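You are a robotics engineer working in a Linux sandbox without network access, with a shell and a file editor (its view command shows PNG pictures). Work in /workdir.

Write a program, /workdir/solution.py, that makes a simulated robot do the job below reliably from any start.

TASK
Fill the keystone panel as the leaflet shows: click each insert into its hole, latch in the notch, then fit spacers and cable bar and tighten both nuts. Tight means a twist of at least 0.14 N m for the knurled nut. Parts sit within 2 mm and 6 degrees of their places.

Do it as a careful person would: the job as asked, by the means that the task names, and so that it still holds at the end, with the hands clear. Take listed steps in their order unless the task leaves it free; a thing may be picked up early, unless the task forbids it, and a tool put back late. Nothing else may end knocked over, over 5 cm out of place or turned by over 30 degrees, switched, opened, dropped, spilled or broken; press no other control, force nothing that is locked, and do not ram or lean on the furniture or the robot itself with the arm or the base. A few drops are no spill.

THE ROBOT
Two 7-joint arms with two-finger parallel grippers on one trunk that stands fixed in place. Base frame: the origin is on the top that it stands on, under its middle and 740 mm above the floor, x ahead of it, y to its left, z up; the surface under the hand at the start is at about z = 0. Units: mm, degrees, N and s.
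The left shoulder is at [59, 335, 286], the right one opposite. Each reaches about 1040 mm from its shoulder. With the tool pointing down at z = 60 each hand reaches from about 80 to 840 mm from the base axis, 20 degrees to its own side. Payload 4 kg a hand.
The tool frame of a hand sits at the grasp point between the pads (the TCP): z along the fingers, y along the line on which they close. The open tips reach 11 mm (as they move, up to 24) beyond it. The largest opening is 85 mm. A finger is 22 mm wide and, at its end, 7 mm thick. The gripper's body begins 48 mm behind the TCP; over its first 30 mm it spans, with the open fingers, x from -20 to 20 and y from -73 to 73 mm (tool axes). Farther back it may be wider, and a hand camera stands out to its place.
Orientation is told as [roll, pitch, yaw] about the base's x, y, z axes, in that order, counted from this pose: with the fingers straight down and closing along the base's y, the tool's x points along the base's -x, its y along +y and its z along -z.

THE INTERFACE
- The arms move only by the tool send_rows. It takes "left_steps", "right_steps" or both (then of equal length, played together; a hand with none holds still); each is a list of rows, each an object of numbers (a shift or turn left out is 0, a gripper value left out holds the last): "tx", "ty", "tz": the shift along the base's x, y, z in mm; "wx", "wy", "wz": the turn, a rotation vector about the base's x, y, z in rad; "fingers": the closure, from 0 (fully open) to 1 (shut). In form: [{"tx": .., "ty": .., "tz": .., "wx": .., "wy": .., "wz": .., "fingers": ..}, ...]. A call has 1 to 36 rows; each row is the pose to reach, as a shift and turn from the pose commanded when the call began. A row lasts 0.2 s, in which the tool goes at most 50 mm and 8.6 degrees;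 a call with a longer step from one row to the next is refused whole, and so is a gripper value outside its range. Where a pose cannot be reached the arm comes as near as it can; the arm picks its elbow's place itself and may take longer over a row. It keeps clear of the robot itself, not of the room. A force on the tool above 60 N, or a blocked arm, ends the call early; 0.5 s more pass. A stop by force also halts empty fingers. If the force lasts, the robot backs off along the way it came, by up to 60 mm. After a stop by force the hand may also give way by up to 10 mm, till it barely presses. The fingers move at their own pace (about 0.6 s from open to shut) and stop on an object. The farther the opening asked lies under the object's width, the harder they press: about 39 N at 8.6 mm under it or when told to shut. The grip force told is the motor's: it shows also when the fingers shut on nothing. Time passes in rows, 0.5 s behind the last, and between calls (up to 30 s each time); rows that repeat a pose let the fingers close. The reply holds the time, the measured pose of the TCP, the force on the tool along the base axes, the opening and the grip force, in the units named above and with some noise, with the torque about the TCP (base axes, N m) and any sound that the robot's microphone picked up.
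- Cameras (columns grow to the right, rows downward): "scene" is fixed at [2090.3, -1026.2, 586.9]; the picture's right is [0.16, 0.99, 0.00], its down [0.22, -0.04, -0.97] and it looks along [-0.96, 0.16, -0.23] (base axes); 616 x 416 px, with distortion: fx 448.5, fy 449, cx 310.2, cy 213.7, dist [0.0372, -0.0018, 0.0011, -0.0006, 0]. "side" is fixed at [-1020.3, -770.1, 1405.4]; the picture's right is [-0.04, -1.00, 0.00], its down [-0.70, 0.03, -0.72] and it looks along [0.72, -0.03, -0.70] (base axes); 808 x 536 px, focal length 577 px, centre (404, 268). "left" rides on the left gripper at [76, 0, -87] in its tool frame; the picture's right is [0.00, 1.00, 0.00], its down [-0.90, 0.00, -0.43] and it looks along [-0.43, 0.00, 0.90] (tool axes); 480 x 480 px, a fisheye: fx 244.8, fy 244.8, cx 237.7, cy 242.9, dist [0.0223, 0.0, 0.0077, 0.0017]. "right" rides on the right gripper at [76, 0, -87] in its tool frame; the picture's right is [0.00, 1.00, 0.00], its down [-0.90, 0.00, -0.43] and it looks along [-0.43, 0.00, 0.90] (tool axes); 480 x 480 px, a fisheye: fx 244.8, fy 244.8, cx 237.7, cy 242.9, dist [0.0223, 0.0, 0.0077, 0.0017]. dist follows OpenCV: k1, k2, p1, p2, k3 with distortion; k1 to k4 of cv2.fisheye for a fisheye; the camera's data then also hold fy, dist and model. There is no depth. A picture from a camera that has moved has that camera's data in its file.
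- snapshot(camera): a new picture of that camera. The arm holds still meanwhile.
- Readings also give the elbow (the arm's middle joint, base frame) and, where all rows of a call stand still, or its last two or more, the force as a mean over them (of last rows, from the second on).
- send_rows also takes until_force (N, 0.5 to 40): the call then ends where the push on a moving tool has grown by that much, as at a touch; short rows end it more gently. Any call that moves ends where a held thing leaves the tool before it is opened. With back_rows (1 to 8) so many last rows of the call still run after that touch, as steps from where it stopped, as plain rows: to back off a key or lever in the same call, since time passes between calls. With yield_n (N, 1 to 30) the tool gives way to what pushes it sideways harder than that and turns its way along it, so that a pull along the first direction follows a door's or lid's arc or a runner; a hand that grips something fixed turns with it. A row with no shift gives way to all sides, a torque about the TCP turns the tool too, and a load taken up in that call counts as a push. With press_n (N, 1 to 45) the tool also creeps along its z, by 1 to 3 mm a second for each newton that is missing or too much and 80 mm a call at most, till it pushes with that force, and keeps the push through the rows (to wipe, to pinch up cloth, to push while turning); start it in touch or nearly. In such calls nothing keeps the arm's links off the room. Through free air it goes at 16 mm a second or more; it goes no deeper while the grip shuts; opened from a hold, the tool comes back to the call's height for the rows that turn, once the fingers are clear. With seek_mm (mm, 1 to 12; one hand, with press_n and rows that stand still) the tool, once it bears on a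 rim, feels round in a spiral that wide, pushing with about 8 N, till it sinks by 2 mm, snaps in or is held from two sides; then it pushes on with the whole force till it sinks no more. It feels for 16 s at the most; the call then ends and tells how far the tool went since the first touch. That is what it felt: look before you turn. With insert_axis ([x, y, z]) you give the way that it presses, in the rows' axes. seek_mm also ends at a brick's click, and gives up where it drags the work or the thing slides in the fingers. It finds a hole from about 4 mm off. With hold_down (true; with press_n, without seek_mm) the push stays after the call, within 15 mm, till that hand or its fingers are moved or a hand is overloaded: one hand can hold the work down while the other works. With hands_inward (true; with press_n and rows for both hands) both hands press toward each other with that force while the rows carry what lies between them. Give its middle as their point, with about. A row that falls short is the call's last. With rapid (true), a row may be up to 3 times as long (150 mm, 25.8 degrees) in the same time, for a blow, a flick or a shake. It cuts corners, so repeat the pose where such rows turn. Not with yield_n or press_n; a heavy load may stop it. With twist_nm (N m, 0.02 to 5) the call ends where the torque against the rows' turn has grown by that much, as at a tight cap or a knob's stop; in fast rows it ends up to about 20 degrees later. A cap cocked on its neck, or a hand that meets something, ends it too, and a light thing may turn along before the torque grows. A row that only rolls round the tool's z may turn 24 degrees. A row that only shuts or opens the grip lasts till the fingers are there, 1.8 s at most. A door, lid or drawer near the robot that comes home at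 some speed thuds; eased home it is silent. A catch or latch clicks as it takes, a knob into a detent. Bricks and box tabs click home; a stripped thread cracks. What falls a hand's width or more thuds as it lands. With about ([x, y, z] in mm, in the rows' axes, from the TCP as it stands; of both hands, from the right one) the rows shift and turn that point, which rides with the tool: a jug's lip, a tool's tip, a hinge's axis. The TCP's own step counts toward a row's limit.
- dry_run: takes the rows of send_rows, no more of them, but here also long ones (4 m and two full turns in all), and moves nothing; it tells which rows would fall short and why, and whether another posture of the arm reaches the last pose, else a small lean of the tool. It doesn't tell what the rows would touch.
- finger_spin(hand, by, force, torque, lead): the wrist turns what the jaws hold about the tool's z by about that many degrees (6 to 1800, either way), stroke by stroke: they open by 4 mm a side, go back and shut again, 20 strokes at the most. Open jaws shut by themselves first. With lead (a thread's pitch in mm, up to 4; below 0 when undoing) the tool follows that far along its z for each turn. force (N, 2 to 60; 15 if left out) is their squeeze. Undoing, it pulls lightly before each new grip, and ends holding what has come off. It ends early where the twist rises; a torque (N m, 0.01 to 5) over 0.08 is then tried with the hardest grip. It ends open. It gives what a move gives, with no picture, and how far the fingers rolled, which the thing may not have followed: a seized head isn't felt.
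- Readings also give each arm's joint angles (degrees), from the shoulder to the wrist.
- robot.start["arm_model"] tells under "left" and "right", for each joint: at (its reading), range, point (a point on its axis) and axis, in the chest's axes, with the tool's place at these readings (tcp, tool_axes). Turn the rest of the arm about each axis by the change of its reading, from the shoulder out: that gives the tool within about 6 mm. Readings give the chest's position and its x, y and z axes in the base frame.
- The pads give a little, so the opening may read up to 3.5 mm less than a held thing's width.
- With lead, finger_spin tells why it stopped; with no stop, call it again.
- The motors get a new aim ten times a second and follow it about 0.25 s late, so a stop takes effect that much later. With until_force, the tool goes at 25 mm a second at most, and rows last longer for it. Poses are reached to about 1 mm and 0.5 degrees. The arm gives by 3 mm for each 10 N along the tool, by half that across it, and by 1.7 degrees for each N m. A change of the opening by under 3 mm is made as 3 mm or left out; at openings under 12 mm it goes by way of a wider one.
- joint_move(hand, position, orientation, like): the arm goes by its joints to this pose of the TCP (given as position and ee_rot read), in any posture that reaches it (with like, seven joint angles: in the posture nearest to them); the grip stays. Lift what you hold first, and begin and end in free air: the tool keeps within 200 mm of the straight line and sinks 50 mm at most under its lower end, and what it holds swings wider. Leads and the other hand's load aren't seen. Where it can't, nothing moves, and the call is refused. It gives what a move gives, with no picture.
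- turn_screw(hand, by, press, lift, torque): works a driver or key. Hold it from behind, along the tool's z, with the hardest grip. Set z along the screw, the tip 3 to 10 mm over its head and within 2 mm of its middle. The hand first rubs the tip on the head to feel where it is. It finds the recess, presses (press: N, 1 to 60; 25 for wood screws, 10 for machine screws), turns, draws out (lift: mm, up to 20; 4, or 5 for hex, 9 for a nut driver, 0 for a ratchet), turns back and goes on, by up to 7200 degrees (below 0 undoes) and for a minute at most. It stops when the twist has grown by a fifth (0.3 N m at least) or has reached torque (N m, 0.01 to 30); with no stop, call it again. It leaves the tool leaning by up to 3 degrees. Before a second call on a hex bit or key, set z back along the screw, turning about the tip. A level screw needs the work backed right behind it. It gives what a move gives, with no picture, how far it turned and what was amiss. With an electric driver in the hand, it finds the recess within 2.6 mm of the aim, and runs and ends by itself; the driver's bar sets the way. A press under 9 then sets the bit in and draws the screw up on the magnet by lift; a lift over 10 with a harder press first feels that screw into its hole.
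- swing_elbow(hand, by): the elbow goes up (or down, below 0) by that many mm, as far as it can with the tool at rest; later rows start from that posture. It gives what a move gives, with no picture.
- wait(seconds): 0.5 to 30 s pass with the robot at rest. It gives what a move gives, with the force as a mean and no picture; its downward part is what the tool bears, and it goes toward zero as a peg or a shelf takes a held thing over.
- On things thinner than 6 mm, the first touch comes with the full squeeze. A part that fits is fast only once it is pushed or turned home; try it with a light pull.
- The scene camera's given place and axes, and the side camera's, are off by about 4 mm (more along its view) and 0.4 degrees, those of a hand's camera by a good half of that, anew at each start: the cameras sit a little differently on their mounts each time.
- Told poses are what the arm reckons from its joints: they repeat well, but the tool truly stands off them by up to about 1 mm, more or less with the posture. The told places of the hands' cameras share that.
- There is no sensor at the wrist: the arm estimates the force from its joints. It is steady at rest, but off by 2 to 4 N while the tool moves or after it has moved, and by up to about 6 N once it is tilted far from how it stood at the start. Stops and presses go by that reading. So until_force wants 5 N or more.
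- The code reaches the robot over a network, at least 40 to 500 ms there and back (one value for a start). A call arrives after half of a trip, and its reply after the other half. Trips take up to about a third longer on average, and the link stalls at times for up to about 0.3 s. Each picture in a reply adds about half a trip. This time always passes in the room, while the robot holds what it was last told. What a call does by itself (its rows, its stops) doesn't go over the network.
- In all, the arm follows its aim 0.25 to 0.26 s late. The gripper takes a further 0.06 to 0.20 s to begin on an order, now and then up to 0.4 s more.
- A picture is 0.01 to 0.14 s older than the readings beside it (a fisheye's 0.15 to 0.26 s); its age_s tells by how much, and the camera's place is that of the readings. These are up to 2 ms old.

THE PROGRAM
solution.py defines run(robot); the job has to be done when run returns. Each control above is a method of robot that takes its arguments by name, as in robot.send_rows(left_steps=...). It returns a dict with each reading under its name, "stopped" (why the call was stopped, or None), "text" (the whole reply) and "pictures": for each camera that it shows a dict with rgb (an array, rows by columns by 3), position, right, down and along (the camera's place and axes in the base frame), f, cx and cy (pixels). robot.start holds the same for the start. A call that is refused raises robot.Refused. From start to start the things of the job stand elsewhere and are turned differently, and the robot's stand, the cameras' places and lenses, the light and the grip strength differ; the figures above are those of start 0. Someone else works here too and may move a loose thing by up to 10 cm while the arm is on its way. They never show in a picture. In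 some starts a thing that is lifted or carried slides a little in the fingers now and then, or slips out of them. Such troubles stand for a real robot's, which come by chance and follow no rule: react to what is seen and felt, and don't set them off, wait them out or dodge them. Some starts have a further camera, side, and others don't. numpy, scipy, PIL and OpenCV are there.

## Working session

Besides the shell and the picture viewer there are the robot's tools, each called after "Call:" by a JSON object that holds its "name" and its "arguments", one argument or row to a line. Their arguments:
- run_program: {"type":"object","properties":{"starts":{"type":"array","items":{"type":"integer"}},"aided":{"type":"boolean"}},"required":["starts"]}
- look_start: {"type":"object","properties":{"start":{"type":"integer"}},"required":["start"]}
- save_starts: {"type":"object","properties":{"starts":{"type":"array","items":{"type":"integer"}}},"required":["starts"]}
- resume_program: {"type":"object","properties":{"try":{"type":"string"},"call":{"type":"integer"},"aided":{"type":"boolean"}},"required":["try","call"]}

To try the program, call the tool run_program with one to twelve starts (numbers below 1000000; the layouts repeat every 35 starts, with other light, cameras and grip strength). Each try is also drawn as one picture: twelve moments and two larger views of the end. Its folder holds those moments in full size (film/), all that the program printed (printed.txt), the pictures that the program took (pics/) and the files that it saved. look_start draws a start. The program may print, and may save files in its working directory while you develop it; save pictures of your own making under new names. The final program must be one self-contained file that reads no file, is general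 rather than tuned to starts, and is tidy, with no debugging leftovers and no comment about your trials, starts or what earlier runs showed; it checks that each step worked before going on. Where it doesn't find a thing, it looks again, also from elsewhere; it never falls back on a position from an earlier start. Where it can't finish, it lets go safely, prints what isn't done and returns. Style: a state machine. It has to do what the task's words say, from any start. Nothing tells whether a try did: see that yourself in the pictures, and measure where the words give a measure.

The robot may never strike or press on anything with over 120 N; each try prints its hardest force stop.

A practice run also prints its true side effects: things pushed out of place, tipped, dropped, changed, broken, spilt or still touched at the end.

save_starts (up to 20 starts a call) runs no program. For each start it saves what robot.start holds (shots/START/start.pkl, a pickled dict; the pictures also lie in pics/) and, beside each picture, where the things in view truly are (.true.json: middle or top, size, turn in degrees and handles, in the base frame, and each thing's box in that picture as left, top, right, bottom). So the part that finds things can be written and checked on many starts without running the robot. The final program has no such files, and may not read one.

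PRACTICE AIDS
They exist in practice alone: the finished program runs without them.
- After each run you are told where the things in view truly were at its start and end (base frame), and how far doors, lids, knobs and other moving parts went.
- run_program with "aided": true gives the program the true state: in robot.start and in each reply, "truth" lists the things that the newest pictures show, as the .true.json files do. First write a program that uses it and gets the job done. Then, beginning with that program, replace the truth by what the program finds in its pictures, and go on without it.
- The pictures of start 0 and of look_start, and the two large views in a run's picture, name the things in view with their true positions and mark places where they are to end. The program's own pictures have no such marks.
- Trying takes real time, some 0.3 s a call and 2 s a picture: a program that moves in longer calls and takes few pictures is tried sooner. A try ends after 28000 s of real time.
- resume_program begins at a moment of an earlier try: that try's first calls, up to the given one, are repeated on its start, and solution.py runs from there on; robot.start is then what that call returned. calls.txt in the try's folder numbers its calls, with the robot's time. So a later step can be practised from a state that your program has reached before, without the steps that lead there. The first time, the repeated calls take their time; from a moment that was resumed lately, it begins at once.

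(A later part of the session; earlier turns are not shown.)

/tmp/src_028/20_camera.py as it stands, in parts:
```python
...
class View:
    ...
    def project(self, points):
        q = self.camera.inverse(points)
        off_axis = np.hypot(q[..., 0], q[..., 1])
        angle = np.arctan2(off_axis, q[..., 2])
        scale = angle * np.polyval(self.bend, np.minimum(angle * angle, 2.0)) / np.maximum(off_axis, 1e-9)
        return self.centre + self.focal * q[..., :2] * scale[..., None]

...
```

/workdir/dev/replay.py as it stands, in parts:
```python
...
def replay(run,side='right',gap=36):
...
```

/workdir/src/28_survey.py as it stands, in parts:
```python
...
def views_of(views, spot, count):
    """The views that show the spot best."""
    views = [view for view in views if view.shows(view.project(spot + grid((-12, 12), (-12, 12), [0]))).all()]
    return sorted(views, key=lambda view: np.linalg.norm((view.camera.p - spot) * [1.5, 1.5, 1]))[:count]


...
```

```bash
cd /workdir && cat src/20_camera.py && cat dev/replay.py dev/pic.py && for s in 153 155; do echo == $s; grep -n -E "DROP|UNSEEN|shove|!!" runs/033_start$s/log.txt | cut -c1-170 | head -24; done
```

```text
# ---------------------------------------------------------------- pictures

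PITCH = np.radians(25.5)
CAMERA_MOUNT = Pose([[0, -np.cos(PITCH), -np.sin(PITCH)], [1, 0, 0], [0, -np.sin(PITCH), np.cos(PITCH)]],
                    (75.7, 0, -87.1))
OPEN_GAP, TIP = 85.0, 24.2
TO_COLOUR = np.array([[1 / 3, 1, 0], [1 / 3, -1, -1], [1 / 3, 0, 1]], np.float32)
WOOD = np.array([0.18, 0.25, -0.19])


def tip_length(gap):
    return np.interp(gap, (21, 34, 60, 85), (TIP, 23.2, 19.0, 11.3))


def finger_boxes(gap, tip):
    """The fingers in the tool frame, from the tips back to the hand."""
    inner = gap / 2
    return [Box((-width, width), (side * inner, side * (inner + depth)), zs)
            for width, depth, zs in ((11, 7, (tip - 9, tip)), (11, 13.5, (tip - 34, tip - 9)),
                                     (16, 26, (tip - 52, tip - 32)), (20, min(45, 75 - inner), (-48, tip - 52)))
            for side in (-1, 1)]


def told_camera(picture):
    axes = np.column_stack([picture["right"], picture["down"], picture["along"]])
    return Pose(Rotation.from_matrix(axes).as_matrix(), picture["position"])


def pick(image, pixels):
    """The image's values at pixel positions of any shape."""
    flat = pixels.reshape(-1, 2).astype(np.float32)
    rows = np.pad(flat, ((0, -len(flat) % 256 + 256), (0, 0))).reshape(-1, 256, 2)
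    values = cv2.remap(image, rows, None, cv2.INTER_LINEAR)
    return values.reshape(-1, *image.shape[2:])[:len(flat)].reshape(pixels.shape[:-1] + image.shape[2:])


class View:
    """A picture from a hand's fisheye camera, with the pose of the tool that it was taken from."""

    def __init__(self, picture, tool, mount, gap):
        self.rgb, self.tool, self.mount = np.ascontiguousarray(picture["rgb"]), tool, mount
        self.focal = np.array([picture["f"], picture.get("fy", picture["f"])])
        self.centre = np.array([picture["cx"], picture["cy"]])
        self.bend = np.r_[np.asarray(picture["dist"], float)[::-1], 1.0]
        self.balance, self.scenery = np.zeros(3, np.float32), []
        self.free = cv2.circle(np.zeros(self.rgb.shape[:2], np.uint8), self.centre.astype(int).tolist(), 275, 255, -1)
        self.free[:2] = self.free[365:] = self.free[:, :2] = self.free[:, -2:] = 0
        for box in finger_boxes(gap, tip_length(gap)):
            hull = cv2.convexHull(self.project(tool(box.skin(12))).round().astype(np.int32))
            cv2.polylines(cv2.fillConvexPoly(self.free, hull, 0), [hull], True, 0, 7)

    @property
    def camera(self):
        return self.tool @ self.mount

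    def project(self, points):
        q = self.camera.inverse(points)
        off_axis = np.hypot(q[..., 0], q[..., 1])
        angle = np.arctan2(off_axis, q[..., 2])
        scale = angle * np.polyval(self.bend, np.minimum(angle * angle, 2.0)) / np.maximum(off_axis, 1e-9)
        return self.centre + self.focal * q[..., :2] * scale[..., None]

    def shows(self, pixels):
        return pick(self.free, pixels) > 250

    def colours(self, rgb):
        return np.log(rgb.astype(np.float32) + 8) @ TO_COLOUR - self.balance

    def sample(self, points):
        """The colours at the points, and which of them are in sight."""
        pixels = self.project(points)
        return self.colours(pick(self.rgb, pixels)), self.shows(pixels)

    def balanced(self, panel, others=()):
        """Takes the board and the table as the measure of exposure and colour cast, and marks known things."""
        points = panel(grid(np.arange(-360, 361, 12), np.arange(-130, 161, 12), [0]))
        points[:, 2] = ground_height(panel, points)
        self.balance[:] = 0
        colours, seen = self.sample(points)
        seen &= (angle_between(self.camera.p - points, UP) < 60) & (points[:, 2] <= BOARD_TOP)
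        if seen.sum() > 20:
            self.balance[:] = np.median((colours - WOOD * (points[:, 2:] == 0))[seen], axis=0)
        self.scenery = [(self.mask(pieces), paints) for pieces, paints in [*scenery(panel), *others]]
        return self

    def mask(self, pieces):
        """Where the pieces show in the picture."""
        mask = np.zeros_like(self.free)
        ahead = (self.camera.inverse(pieces)[..., 2] > 0).all(1)
        for corners in self.project(pieces[ahead]).round().astype(np.int32):
            cv2.fillConvexPoly(mask, cv2.convexHull(corners), 255)
        return cv2.dilate(mask, np.ones((5, 5), np.uint8))

    def gains(self, points, paints):
        """For each paint: the logarithm of the odds that it shows at the points rather than the background."""
        pixels = self.project(points)
        colours, seen = self.colours(pick(self.rgb, pixels)), self.shows(pixels)
        background = np.maximum(np.maximum(likeness(colours, "board"), likeness(colours, "wood")), 0.08)
        covered = np.zeros(seen.shape, bool)
        for mask, own_paints in self.scenery:
            inside = pick(mask, pixels) > 127
            covered |= inside
            for paint in own_paints or [None]:
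                background[inside] = np.maximum(background[inside], likeness(colours[inside], paint) if paint else 1)
        gains = {paint: np.clip(np.log((likeness(colours, paint) + 0.02) / background), -1.5, 1.5) for paint in paints}
        return {paint: np.where(covered, np.maximum(gain, -0.3), gain) * seen * TELLING.get(paint, 1)
                for paint, gain in gains.items()}, seen
"""views of a try: V=replay(TRY) -> (views by snapshot number (1-based), panel)"""
import json,re
exec(open('/workdir/dev/load.py').read())
def replay(run,side='right',gap=36):
    num=lambda x:int(x.split('/')[-1].split('_')[0])
    fs=sorted((x for x in glob.glob(f'/workdir/runs/{run}/pics/*.png') if num(x)>0),key=num)
    L=open(f'/workdir/runs/{run}/log.txt').read()
    m=re.search(r'calibrated '+side+r' (\d+) \[(.*?)\] (\S+)',L);panel=Pose(turn(z=float(m.group(3))),np.array(m.group(2).split(),float)*[1,1,0])
    def view(n,mount=CAMERA_MOUNT):
        p=json.load(open(fs[n-1][:-3]+'json'));p['rgb']=cv2.imread(fs[n-1])[...,::-1]
        return View(p,told_camera(p)@CAMERA_MOUNT.inverse,mount,gap)
    V=[view(n).balanced(panel) for n in range(2,9)]
    sc=Room([b.placed(panel) for b in [BOARD,LEAFLET]+HOLDER+PEGS]+ROBOT_BOXES)
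    panel=fit(V,FRAME,panel,(5,5,.1,.02,.02,3),(10,7,4,3,3,3),sc,mount_spreads=(3,3,3,.4,.4,.4))
    panel=Pose(turn(z=panel.yaw),panel.p*[1,1,0])
    return (lambda n:view(n,V[0].mount).balanced(panel)),panel,sc
"""python dev/pic.py TRY n n ... : the n-th snapshots (1-based) side by side"""
import glob,cv2,sys,numpy as np
num=lambda x:int(x.split('/')[-1].split('_')[0])
f=sorted((x for x in glob.glob(f'/workdir/runs/{sys.argv[1]}/pics/*.png') if num(x)>0),key=num)
ims=[cv2.imread(f[int(n)-1]) for n in sys.argv[2:]]
cv2.imwrite('/workdir/pics/m.png',np.hstack(ims));print(len(f),[f[int(n)-1].split('/')[-1] for n in sys.argv[2:]])
== 153
35:    UNSEEN []
66:    DROP blanking insert at [105.  12.  98.]
67:!! ALIGN: injected slip
97:    UNSEEN []
119:    DROP blue jack at [-85.   7.  69.]
120:!! ALIGN: injected slip
157:    UNSEEN []
208:    DROP green jack at [-53.   8.  70.]
209:!! ALIGN: injected slip
240:    UNSEEN []
269:    DROP yellow jack at [-52.  11.  74.]
270:!! ALIGN: injected slip
306:    UNSEEN []
347:    DROP coax coupler at [-12.  -1.  70.]
348:!! ALIGN: injected slip
393:    UNSEEN [('coax coupler', [7.0, -1.0, 32.0], 90)]
425:    DROP orange jack at [16. 35. 66.]
426:!! ALIGN: injected slip
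471:    UNSEEN [('coax coupler', [7.0, -1.0, 32.0], 90)]
488:!! PICK: the orange jack has moved
533:    UNSEEN [('coax coupler', [7.0, -1.0, 32.0], 90)]
564:!! ALIGN: something is in the way of the orange jack
618:    UNSEEN [('coax coupler', [8.0, -1.0, 32.0], 90)]
640:    DROP red jack at [45.  3. 75.]
== 155
42:    UNSEEN []
50:!! PICK: the green jack has moved
86:    UNSEEN []
108:    DROP green jack at [-65.  16.  68.]
109:!! ALIGN: injected slip
143:    UNSEEN []
204:    DROP orange jack at [ 5.  7. 69.]
205:!! ALIGN: injected slip
241:    UNSEEN []
261:    DROP blue jack at [-78.  23.  76.]
262:!! ALIGN: injected slip
295:    UNSEEN []
344:    DROP yellow jack at [-47.   8.  75.]
345:!! ALIGN: injected slip
374:    UNSEEN []
424:    DROP coax coupler at [-12.   0.  71.]
425:!! ALIGN: injected slip
476:    UNSEEN [('coax coupler', [36.0, 4.0, 30.0], 100)]
546:    DROP red jack at [36.  0. 74.]
547:!! ALIGN: injected slip
592:    UNSEEN [('coax coupler', [35.0, 4.0, 30.0], 101)]
624:!! ALIGN: something is in the way of the red jack
669:    UNSEEN [('coax coupler', [36.0, 4.0, 30.0], 98)]
680:!! ALIGN: something is in the way of the red jack
```

```bash
cd /workdir && for s in 157; do echo == $s; grep -n -E "DROP|UNSEEN|shove|!!" runs/033_start$s/log.txt | cut -c1-170 | tail -26;  grep -v claim runs/033_start$s/log.txt | tail -32 | cut -c1-170; done; for s in 158 159 160; do echo == $s; grep -E "UNSEEN \[\(|shove" runs/033_start$s/log.txt | cut -c1-170; done
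```

```text
== 157
832:!! The spacer may sit askew.
843:    DROP cable bar at [-0. 28. 91.]
844:!! ALIGN: injected slip
854:    UNSEEN []
861:    shove right 0 [131.  27.  48.] [269.21   0.  ] [-55.   1.   0.   0.   0.]
863:    shoved [-53.7   0.9  -0.7  -0.    0.1] None
873:    UNSEEN []
880:    shove right 0 [-159.   14.   48.] [178.72 -10.  ] [ 1. 55.  0.  0.  0.]
882:    shoved [ 0.8 55.3 -1.8 -0.1 -0. ] None
889:    UNSEEN []
918:    DROP nut at [-81.   7.  99.]
919:!! ALIGN: injected slip
928:    UNSEEN [('knurled nut', [-81.0, 7.0, 70.0], 0)]
932:!! LOCATE: the nut is not where it was last seen
941:    UNSEEN [('knurled nut', [-81.0, 7.0, 70.0], 0)]
945:!! LOCATE: the nut is not where it was last seen
959:    UNSEEN [('knurled nut', [-81.0, 7.0, 70.0], 0)]
995:    UNSEEN []
1027:    DROP nut at [112.   1. 105.]
1028:!! ALIGN: injected slip
1039:    UNSEEN [('knurled nut', [112.0, -2.0, 74.0], 0)]
1047:    UNSEEN [('knurled nut', [112.0, -2.0, 74.0], 0)]
1054:!! There is no way to take the nut for now.
1061:!! There is no way to take the nut for now.
1069:!! There is no way to take the nut for now.
1072:!! Not done: nut
SURVEY nut call 2236 pic 480 t 3338.6 cpu 195 right J[ 40  47  32  75 -25  65  24]
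    survey 20 [('nut', None)]
    UNSEEN [('knurled nut', [112.0, -2.0, 74.0], 0)]
CHOOSE nut call 2296 pic 500 t 3402.3 cpu 199 right J[ 50  21 -14 122 -17  38 101]
SURVEY nut call 2296 pic 500 t 3402.3 cpu 199 right J[ 50  21 -14 122 -17  38 101]
    survey 10 [('nut', (37, -29, 9))]
    UNSEEN [('knurled nut', [112.0, -2.0, 74.0], 0)]
CHOOSE nut call 2326 pic 510 t 3433.9 cpu 201 right J[ 17  24 -17 129 -43  35 125]
LOCATE nut call 2326 pic 510 t 3433.9 cpu 201 right J[ 17  24 -17 129 -43  35 125]
    sighting [ 35.4 -29.9   6.1] tilt 92 yaw 89 e 0.56 f -0.01 lead 200 err [-76.7 -28.  -67.9] true tilt 0 yaw -176.0
PLAN nut call 2335 pic 513 t 3446.3 cpu 202 right J[ 38  50  39  93 -38  76   0]
PLAN nut call 2335 pic 513 t 3446.3 cpu 208 right J[ 38  50  39  93 -38  76   0]
SHOVE nut call 2335 pic 513 t 3446.3 cpu 211 right J[ 38  50  39  93 -38  76   0]
!! There is no way to take the nut for now.
CHOOSE nut call 2335 pic 513 t 3446.3 cpu 213 right J[ 38  50  39  93 -38  76   0]
LOCATE nut call 2335 pic 513 t 3446.3 cpu 213 right J[ 38  50  39  93 -38  76   0]
    sighting [ 30.3 -30.9   6.8] tilt 90 yaw -86 e 0.46 f -0.04 lead 75 err [-81.8 -28.9 -67.2] true tilt 0 yaw -176.0
PLAN nut call 2344 pic 516 t 3469.0 cpu 214 right J[ 50  43  26 105  10  42  68]
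PLAN nut call 2344 pic 516 t 3469.0 cpu 220 right J[ 50  43  26 105  10  42  68]
SHOVE nut call 2344 pic 516 t 3469.0 cpu 222 right J[ 50  43  26 105  10  42  68]
!! There is no way to take the nut for now.
CHOOSE nut call 2344 pic 516 t 3469.0 cpu 225 right J[ 50  43  26 105  10  42  68]
LOCATE nut call 2344 pic 516 t 3469.0 cpu 225 right J[ 50  43  26 105  10  42  68]
    sighting [ 36.7 -31.1   9.5] tilt 90 yaw 121 e 0.25 f -0.06 lead 1 err [-75.4 -29.3 -64.5] true tilt 0 yaw -176.0
    sighting [ 30.4 -29.1   5.1] tilt 95 yaw 93 e 0.57 f -0.02 lead 173 err [-81.7 -27.2 -68.9] true tilt 0 yaw -176.0
PLAN nut call 2356 pic 520 t 3495.7 cpu 226 right J[ 40  47  36 102 -34  56  13]
PLAN nut call 2356 pic 520 t 3495.7 cpu 232 right J[ 40  47  36 102 -34  56  13]
SHOVE nut call 2356 pic 520 t 3495.7 cpu 234 right J[ 40  47  36 102 -34  56  13]
!! There is no way to take the nut for now.
CHOOSE nut call 2356 pic 520 t 3495.7 cpu 237 right J[ 40  47  36 102 -34  56  13]
LEAVE nut call 2356 pic 520 t 3495.7 cpu 237 right J[ 40  47  36 102 -34  56  13]
!! Not done: nut
== 158
    UNSEEN [('blanking insert', [-310.0, -3.0, 9.0], 90)]
    shove right 0 [-131.   27.   47.] [-90.27   0.  ] [55. -0.  0.  0.  0.]
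    shoved [37.4 -0.4 -1.   0.4 -0.1] stopped in row 17 (right hand): the force on the tool changed by as much as was asked; the commanded pose now lies on the row's line
    shove right 0 [146.  13.  48.] [179.92   0.  ] [ 0. 55.  0.  0.  0.]
    shoved [-0.2 54.4 -1.7  0.1  0. ] None
    shove right 0 [37. 32. 48.] [194.01   0.  ] [-10.  39.   0.   0.   0.]
    shoved [-10.   38.6  -2.4   0.1  -0.4] None
== 159
    UNSEEN [('bar spacer', [311.0, 137.0, 6.0], 90)]
    shove right 0 [130.  41.  39.] [268.95   0.  ] [-55.   1.   0.   0.   0.]
    shoved [-52.9   0.9  -0.7   0.2  -0.2] None
    UNSEEN [('knurled nut', [278.0, -97.0, 8.0], 0)]
    shove right 0 [-163.   30.   43.] [178.71 -10.  ] [ 1. 25.  0.  0.  0.]
    shoved [ 0.9 25.8 -2.   0.  -0. ] None
    UNSEEN [('knurled nut', [149.0, -18.0, 24.0], 90)]
== 160
    shove right 0 [133.  35.  47.] [269.52   0.  ] [-55.   0.   0.   0.   0.]
    shoved [-54.4   1.1  -1.5  -0.    0.3] None
    UNSEEN [('knurled nut', [208.0, -49.0, 8.0], 0)]
    shove right 0 [129.  38.  40.] [269.62   0.  ] [-40.   0.   0.   0.   0.]
    shoved [-39.9   0.6  -1.7  -0.3   0.4] None
    shove right 0 [-150.   24.   40.] [179.28   0.  ] [ 1. 55.  0.  0.  0.]
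    shoved [ 0.4 54.2 -1.5 -0.1 -0.2] None
```

```bash
cd /workdir && grep -h '^!!' runs/02[1]_start*/log.txt runs/019*/log.txt runs/020*/log.txt runs/033*/log.txt 2>/dev/null | grep -v injected | cut -c1-90 | sed -E 's/(blue|green|yellow|orange|red|purple) jack/jack/; s/row [0-9]+/row/' | sort | uniq -c | sort -rn | head -30; grep -n "SURVEY" runs/033_start153/log.txt | sed -n 6,8p | cut -c1-80;  grep -n "SURVEY" runs/033_start155/log.txt | sed -n 7,9p | cut -c1-80; grep -n "SURVEY" runs/033_start157/log.txt | tail -8 | cut -c1-80
```

```text
     82 !! SURVEY: the left arm has no clear way
     21 !! The panel is filled and both nuts are tight.
     18 !! ALIGN: something is in the way of the jack
     11 !! SET_DOWN: something is in the way of the spacer
     10 !! PICK: the blanking insert has moved
      6 !! SET_DOWN: the right arm was stopped: stopped in row (right hand): the held thing lef
      6 !! PLAN: the left arm has no clear way
      5 !! SET_DOWN: the right arm was stopped: stopped in row (right hand): the held thing left
      5 !! PICK: the right arm was stopped as it rose: stopped in row (right hand): the held thi
      4 !! LOCATE: the blanking insert is not where it was last seen
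      4 !! CLICK: the blanking insert does not click in
      4 !! ALIGN: the right arm was stopped: stopped in row (right hand): the held thing left th
      3 !! There is no way to take the nut for now.
      3 !! There is no way to take the cable bar for now.
      3 !! PICK: the jack has moved
      3 !! PICK: the fingers did not close on the jack as planned
      3 !! LOCATE: the nut is not where it was last seen
      3 !! CLICK: the coax coupler does not click in
      2 !! There is no way to take the jack for now.
      2 !! The spacer may sit askew.
      2 !! PLAN: the right arm has no clear way
      2 !! PLAN: the left arm fell short of its aim
      2 !! Not done: spacer, cable bar, nut, nut
      2 !! Not done: coax coupler, jack, spacer, spacer, cable bar, nut, nut
      2 !! ALIGN: the jack slid in the fingers
      1 !! SURVEY: row steps farther than a row can; nothing moved
      1 !! SURVEY: 437.97199469671307 is not a number from -400 to 400
      1 !! SURVEY: 436.80324466035836 is not a number from -400 to 400
      1 !! SURVEY: 407.33614424971154 is not a number from -400 to 400
      1 !! SURVEY: 404.7478408715315 is not a number from -400 to 400
350:SURVEY coax coupler call 606 pic 131 t 779.5 cpu 85 right J[ 29  36  -1 101 
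428:SURVEY orange jack call 749 pic 164 t 957.3 cpu 107 right J[ 39  39  11  93 
490:SURVEY orange jack call 853 pic 192 t 1080.3 cpu 129 right J[ 46  47 -24 101
427:SURVEY coax coupler call 746 pic 157 t 1118.5 cpu 111 right J[ 29  36  -2 10
549:SURVEY red jack call 980 pic 206 t 1461.3 cpu 141 right J[ 46  41  31  93 -2
628:SURVEY red jack call 1135 pic 239 t 1694.0 cpu 166 right J[ 20  57 -17  56  
864:SURVEY cable bar call 1764 pic 361 t 2576.9 cpu 166 right J[ 20  46 -14  81 
883:SURVEY cable bar call 1814 pic 374 t 2641.9 cpu 169 right J[ 66  36  32 109 
921:SURVEY nut call 1909 pic 397 t 2759.1 cpu 173 right J[ 42  27   8 110  -5  4
934:SURVEY nut call 1951 pic 410 t 2807.1 cpu 176 right J[38 42 14 94 -8 70 10]
947:SURVEY nut call 1993 pic 423 t 2855.4 cpu 179 right J[ 36  37  -8 100  24  4
990:SURVEY nut call 2118 pic 455 t 3173.2 cpu 187 right J[  72   28   30  122  -
1030:SURVEY nut call 2236 pic 480 t 3338.6 cpu 195 right J[ 40  47  32  75 -25  
1041:SURVEY nut call 2296 pic 500 t 3402.3 cpu 199 right J[ 50  21 -14 122 -17  
```

```bash
cd /workdir && cat > /tmp/crop.py <<'E'
import sys
sys.path.insert(0,'/workdir/dev')
exec(open('/workdir/dev/replay.py').read())
rows=[]
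for run,first,pt in (('033_start153',132,(7,-1,32)),('033_start155',158,(36,4,30)),('033_start157',398,(-81,7,70)),('033_start157',481,(112,-2,74))):
    view,P,sc=replay(run)
    V=[view(n) for n in range(first,first+10)]
    near=views_of(V,P(pt),4); ims=[]
    for v in near:
        u=v.project(P(pt)).round().astype(int)
        im=cv2.getRectSubPix(v.rgb,(110,90),u.astype(float).tolist())
        ims.append(cv2.resize(im[...,::-1],None,fx=2.6,fy=2.6,interpolation=cv2.INTER_CUBIC))
    while len(ims)<4: ims.append(ims[0]*0)
    rows.append(np.hstack(ims))
cv2.imwrite('/workdir/pics/m.png',np.vstack(rows))
E
python /tmp/crop.py
```

```text
(no output)
```

View /workdir/pics/m.png

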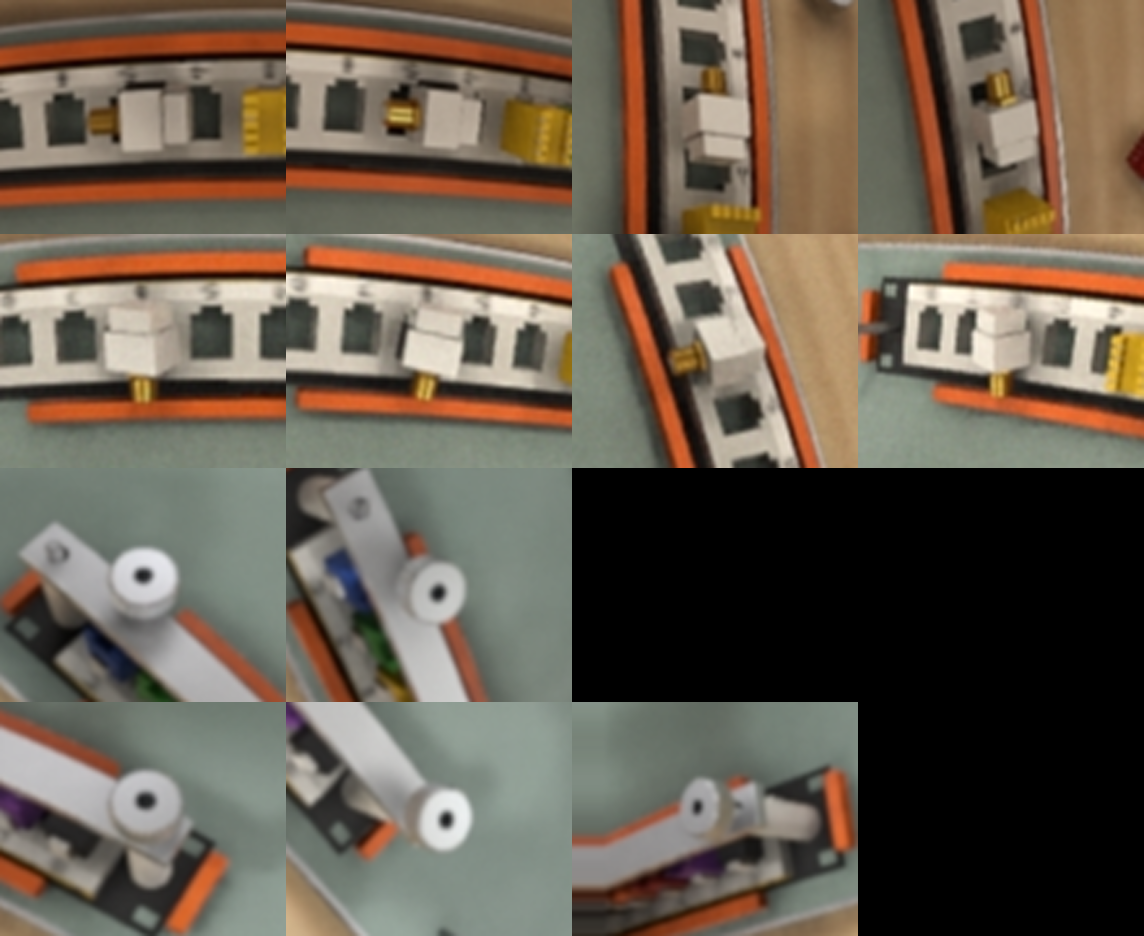

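```bash
cd /workdir && cp -r src /tmp/src_033 && cat src/00_geometry.py && grep -n "ground_height\|scenery\|identify(\|paint_maps(" src/*.py | cut -c1-60
```

```text
"""Fills the keystone panel: eight inserts, two spacers, the cable bar and two knurled nuts.

Units are mm, degrees and N. The panel frame has its origin on the table under the middle of the row
of holes, x along the row from hole 1 to hole 8 and y away from the notches. A hand's stance is
(x, y, z, yaw, tilt): its fingers always close horizontally, and a positive tilt turns its camera upward.
"""
import itertools
from dataclasses import dataclass, field, replace
from enum import Enum, auto
from functools import cache

import cv2
import numpy as np
from scipy.sparse.csgraph import dijkstra
from scipy.spatial.transform import Rotation


# ---------------------------------------------------------------- geometry

UP = np.array([0.0, 0.0, 1.0])


def wrap(angle):
    return (angle + 180.0) % 360.0 - 180.0


def unit(vectors):
    vectors = np.asarray(vectors, float)
    return vectors / np.maximum(np.linalg.norm(vectors, axis=-1, keepdims=True), 1e-9)


def dot(a, b):
    return np.sum(a * b, axis=-1)


def angle_between(a, b):
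    return np.degrees(np.arccos(np.clip(dot(unit(a), unit(b)), -1, 1)))


def heading(vectors):
    return np.degrees(np.arctan2(vectors[..., 1], vectors[..., 0]))


def turn(x=0.0, y=0.0, z=0.0):
    """The rotation about x, then y, then z."""
    return Rotation.from_euler("xyz", [x, y, z], degrees=True).as_matrix()


def grid(*axes):
    """All combinations of the given values, one to a row."""
    return np.stack(np.meshgrid(*axes, indexing="ij"), -1).reshape(-1, len(axes)).astype(float)


class Pose:
    """A rigid placement: the columns of R are its axes and p is its origin."""

    def __init__(self, R=np.eye(3), p=(0, 0, 0)):
        self.R, self.p = np.asarray(R, float), np.asarray(p, float)

    def __call__(self, points):
        return np.asarray(points, float) @ self.R.T + self.p

    def __matmul__(self, other):
        return Pose(self.R @ other.R, self(other.p))

    @property
    def inverse(self):
        return Pose(self.R.T, -self.R.T @ self.p)

    @property
    def yaw(self):
        return heading(self.R[:, 0])

    def nudged(self, step, pivot=(0, 0, 0)):
        """Shifted by step[:3] and turned about a point of its own by step[3:], both in the outer axes."""
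        R = Rotation.from_rotvec(np.radians(step[3:])).as_matrix() @ self.R
        return Pose(R, self(pivot) + step[:3] - R @ pivot)

    def angle_to(self, other):
        return np.degrees(Rotation.from_matrix(self.R @ other.R.T).magnitude())


class Box:
    """A box given by its spans along the axes of a frame."""

    def __init__(self, xs, ys, zs, frame=Pose()):
        low, high = np.sort([xs, ys, zs]).T
        self.pose, self.half = frame @ Pose(p=(low + high) / 2), (high - low) / 2

    def placed(self, frame):
        return Box(*zip(-self.half, self.half), frame @ self.pose)

    def corners(self):
        return self.pose(grid((-1, 1), (-1, 1), (-1, 1)) * self.half)

    def pieces(self, size):
        """The corners of pieces that are no larger than the size."""
        counts = np.ceil(2 * self.half / size).astype(int)
        cells = grid(*map(range, counts))[:, None] + grid((0, 1), (0, 1), (0, 1))
        return self.pose((2 * cells / counts - 1) * self.half)

    def skin(self, spacing):
        """Points all over the surface."""
        points = grid(*[np.linspace(-1, 1, int(np.ceil(2 * h / spacing)) + 1) for h in self.half])
        return self.pose(points[np.abs(points).max(1) == 1] * self.half)


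def pillar(x, y, radius, zs):
    """Boxes that make up an upright cylinder."""
    return [Box((-radius, radius), (-0.27 * radius, 0.27 * radius), zs, Pose(turn(z=yaw), (x, y, 0)))
            for yaw in range(0, 180, 30)]


class Room:
    """Boxes that the hand has to keep clear of."""

    def __init__(self, boxes):
        self.axes = np.array([box.pose.R for box in boxes], np.float32)
        self.middle = np.array([box.pose.p for box in boxes], np.float32)
        self.half = np.array([box.half for box in boxes], np.float32)
        self.span = np.einsum("kij,kj->ki", np.abs(self.axes), self.half)

    def distance(self, points, limit=30.0):
        """Each point's distance from the nearest box up to the limit, negative inside of one."""
        points = np.asarray(points, np.float32)
        flat = points.reshape(-1, 3)
        result = np.full(len(flat), limit, np.float32)
        low, high = self.middle - self.span - limit, self.middle + self.span + limit
        for k in np.flatnonzero((low < flat.max(0)).all(1) & (high > flat.min(0)).all(1)):
            near = np.flatnonzero(flat[:, 2] < high[k, 2])
            x, y, z = np.abs(self.axes[k].T @ (flat[near] - self.middle[k]).T) - self.half[k][:, None]
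            outside = np.sqrt(np.maximum(x, 0) ** 2 + np.maximum(y, 0) ** 2 + np.maximum(z, 0) ** 2)
            result[near] = np.minimum(result[near], outside + np.minimum(np.maximum(np.maximum(x, y), z), 0))
        return result.reshape(points.shape[:-1])

    def hide(self, eye, points):
        """Which of the points are hidden from the eye."""
        starts = np.einsum("kji,kj->ki", self.axes, eye - self.middle)[:, :, None]
        rates = self.axes.transpose(0, 2, 1) @ (points - eye).T.astype(np.float32)
        rates[rates == 0] = 1e-9
        middle, half = -starts / rates, np.abs(self.half[:, :, None] / rates)
        entry, leaving = (middle - half).max(1), (middle + half).min(1)
        return ((entry < leaving) & (entry < 0.985) & (leaving > 0)).any(0)
src/10_fixture.py:33:def ground_height(panel, points):
src/10_fixture.py:40:def scenery(panel):
src/20_camera.py:47:        self.balance, self.scenery = np.
src/20_camera.py:79:        points[:, 2] = ground_height(pan
src/20_camera.py:85:        self.scenery = [(self.mask(piece
src/20_camera.py:102:        for mask, own_paints in self.sc
src/26_parts.py:78:    levels = sorted(set(ground_height(pan
src/26_parts.py:125:def identify(views, kind, spot, panel, s
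src/28_survey.py:5:def paint_maps(views, panel, places, pain
src/28_survey.py:7:    ground, maps = ground_height(panel, p
src/28_survey.py:55:    strength = np.maximum(paint_maps(vie
src/28_survey.py:64:    level = [Pose(panel.R @ turn(z=yaw),
src/28_survey.py:85:    maps = paint_maps(views, panel, plac
src/28_survey.py:86:        | paint_maps(views, panel, place
src/28_survey.py:91:            spot = place + UP * (ground_
src/28_survey.py:94:                sighting = identify(near
src/50_plan.py:141:        tips = np.multiply.outer(np.maxim
src/60_job.py:219:                sighting = identify(self.v
```

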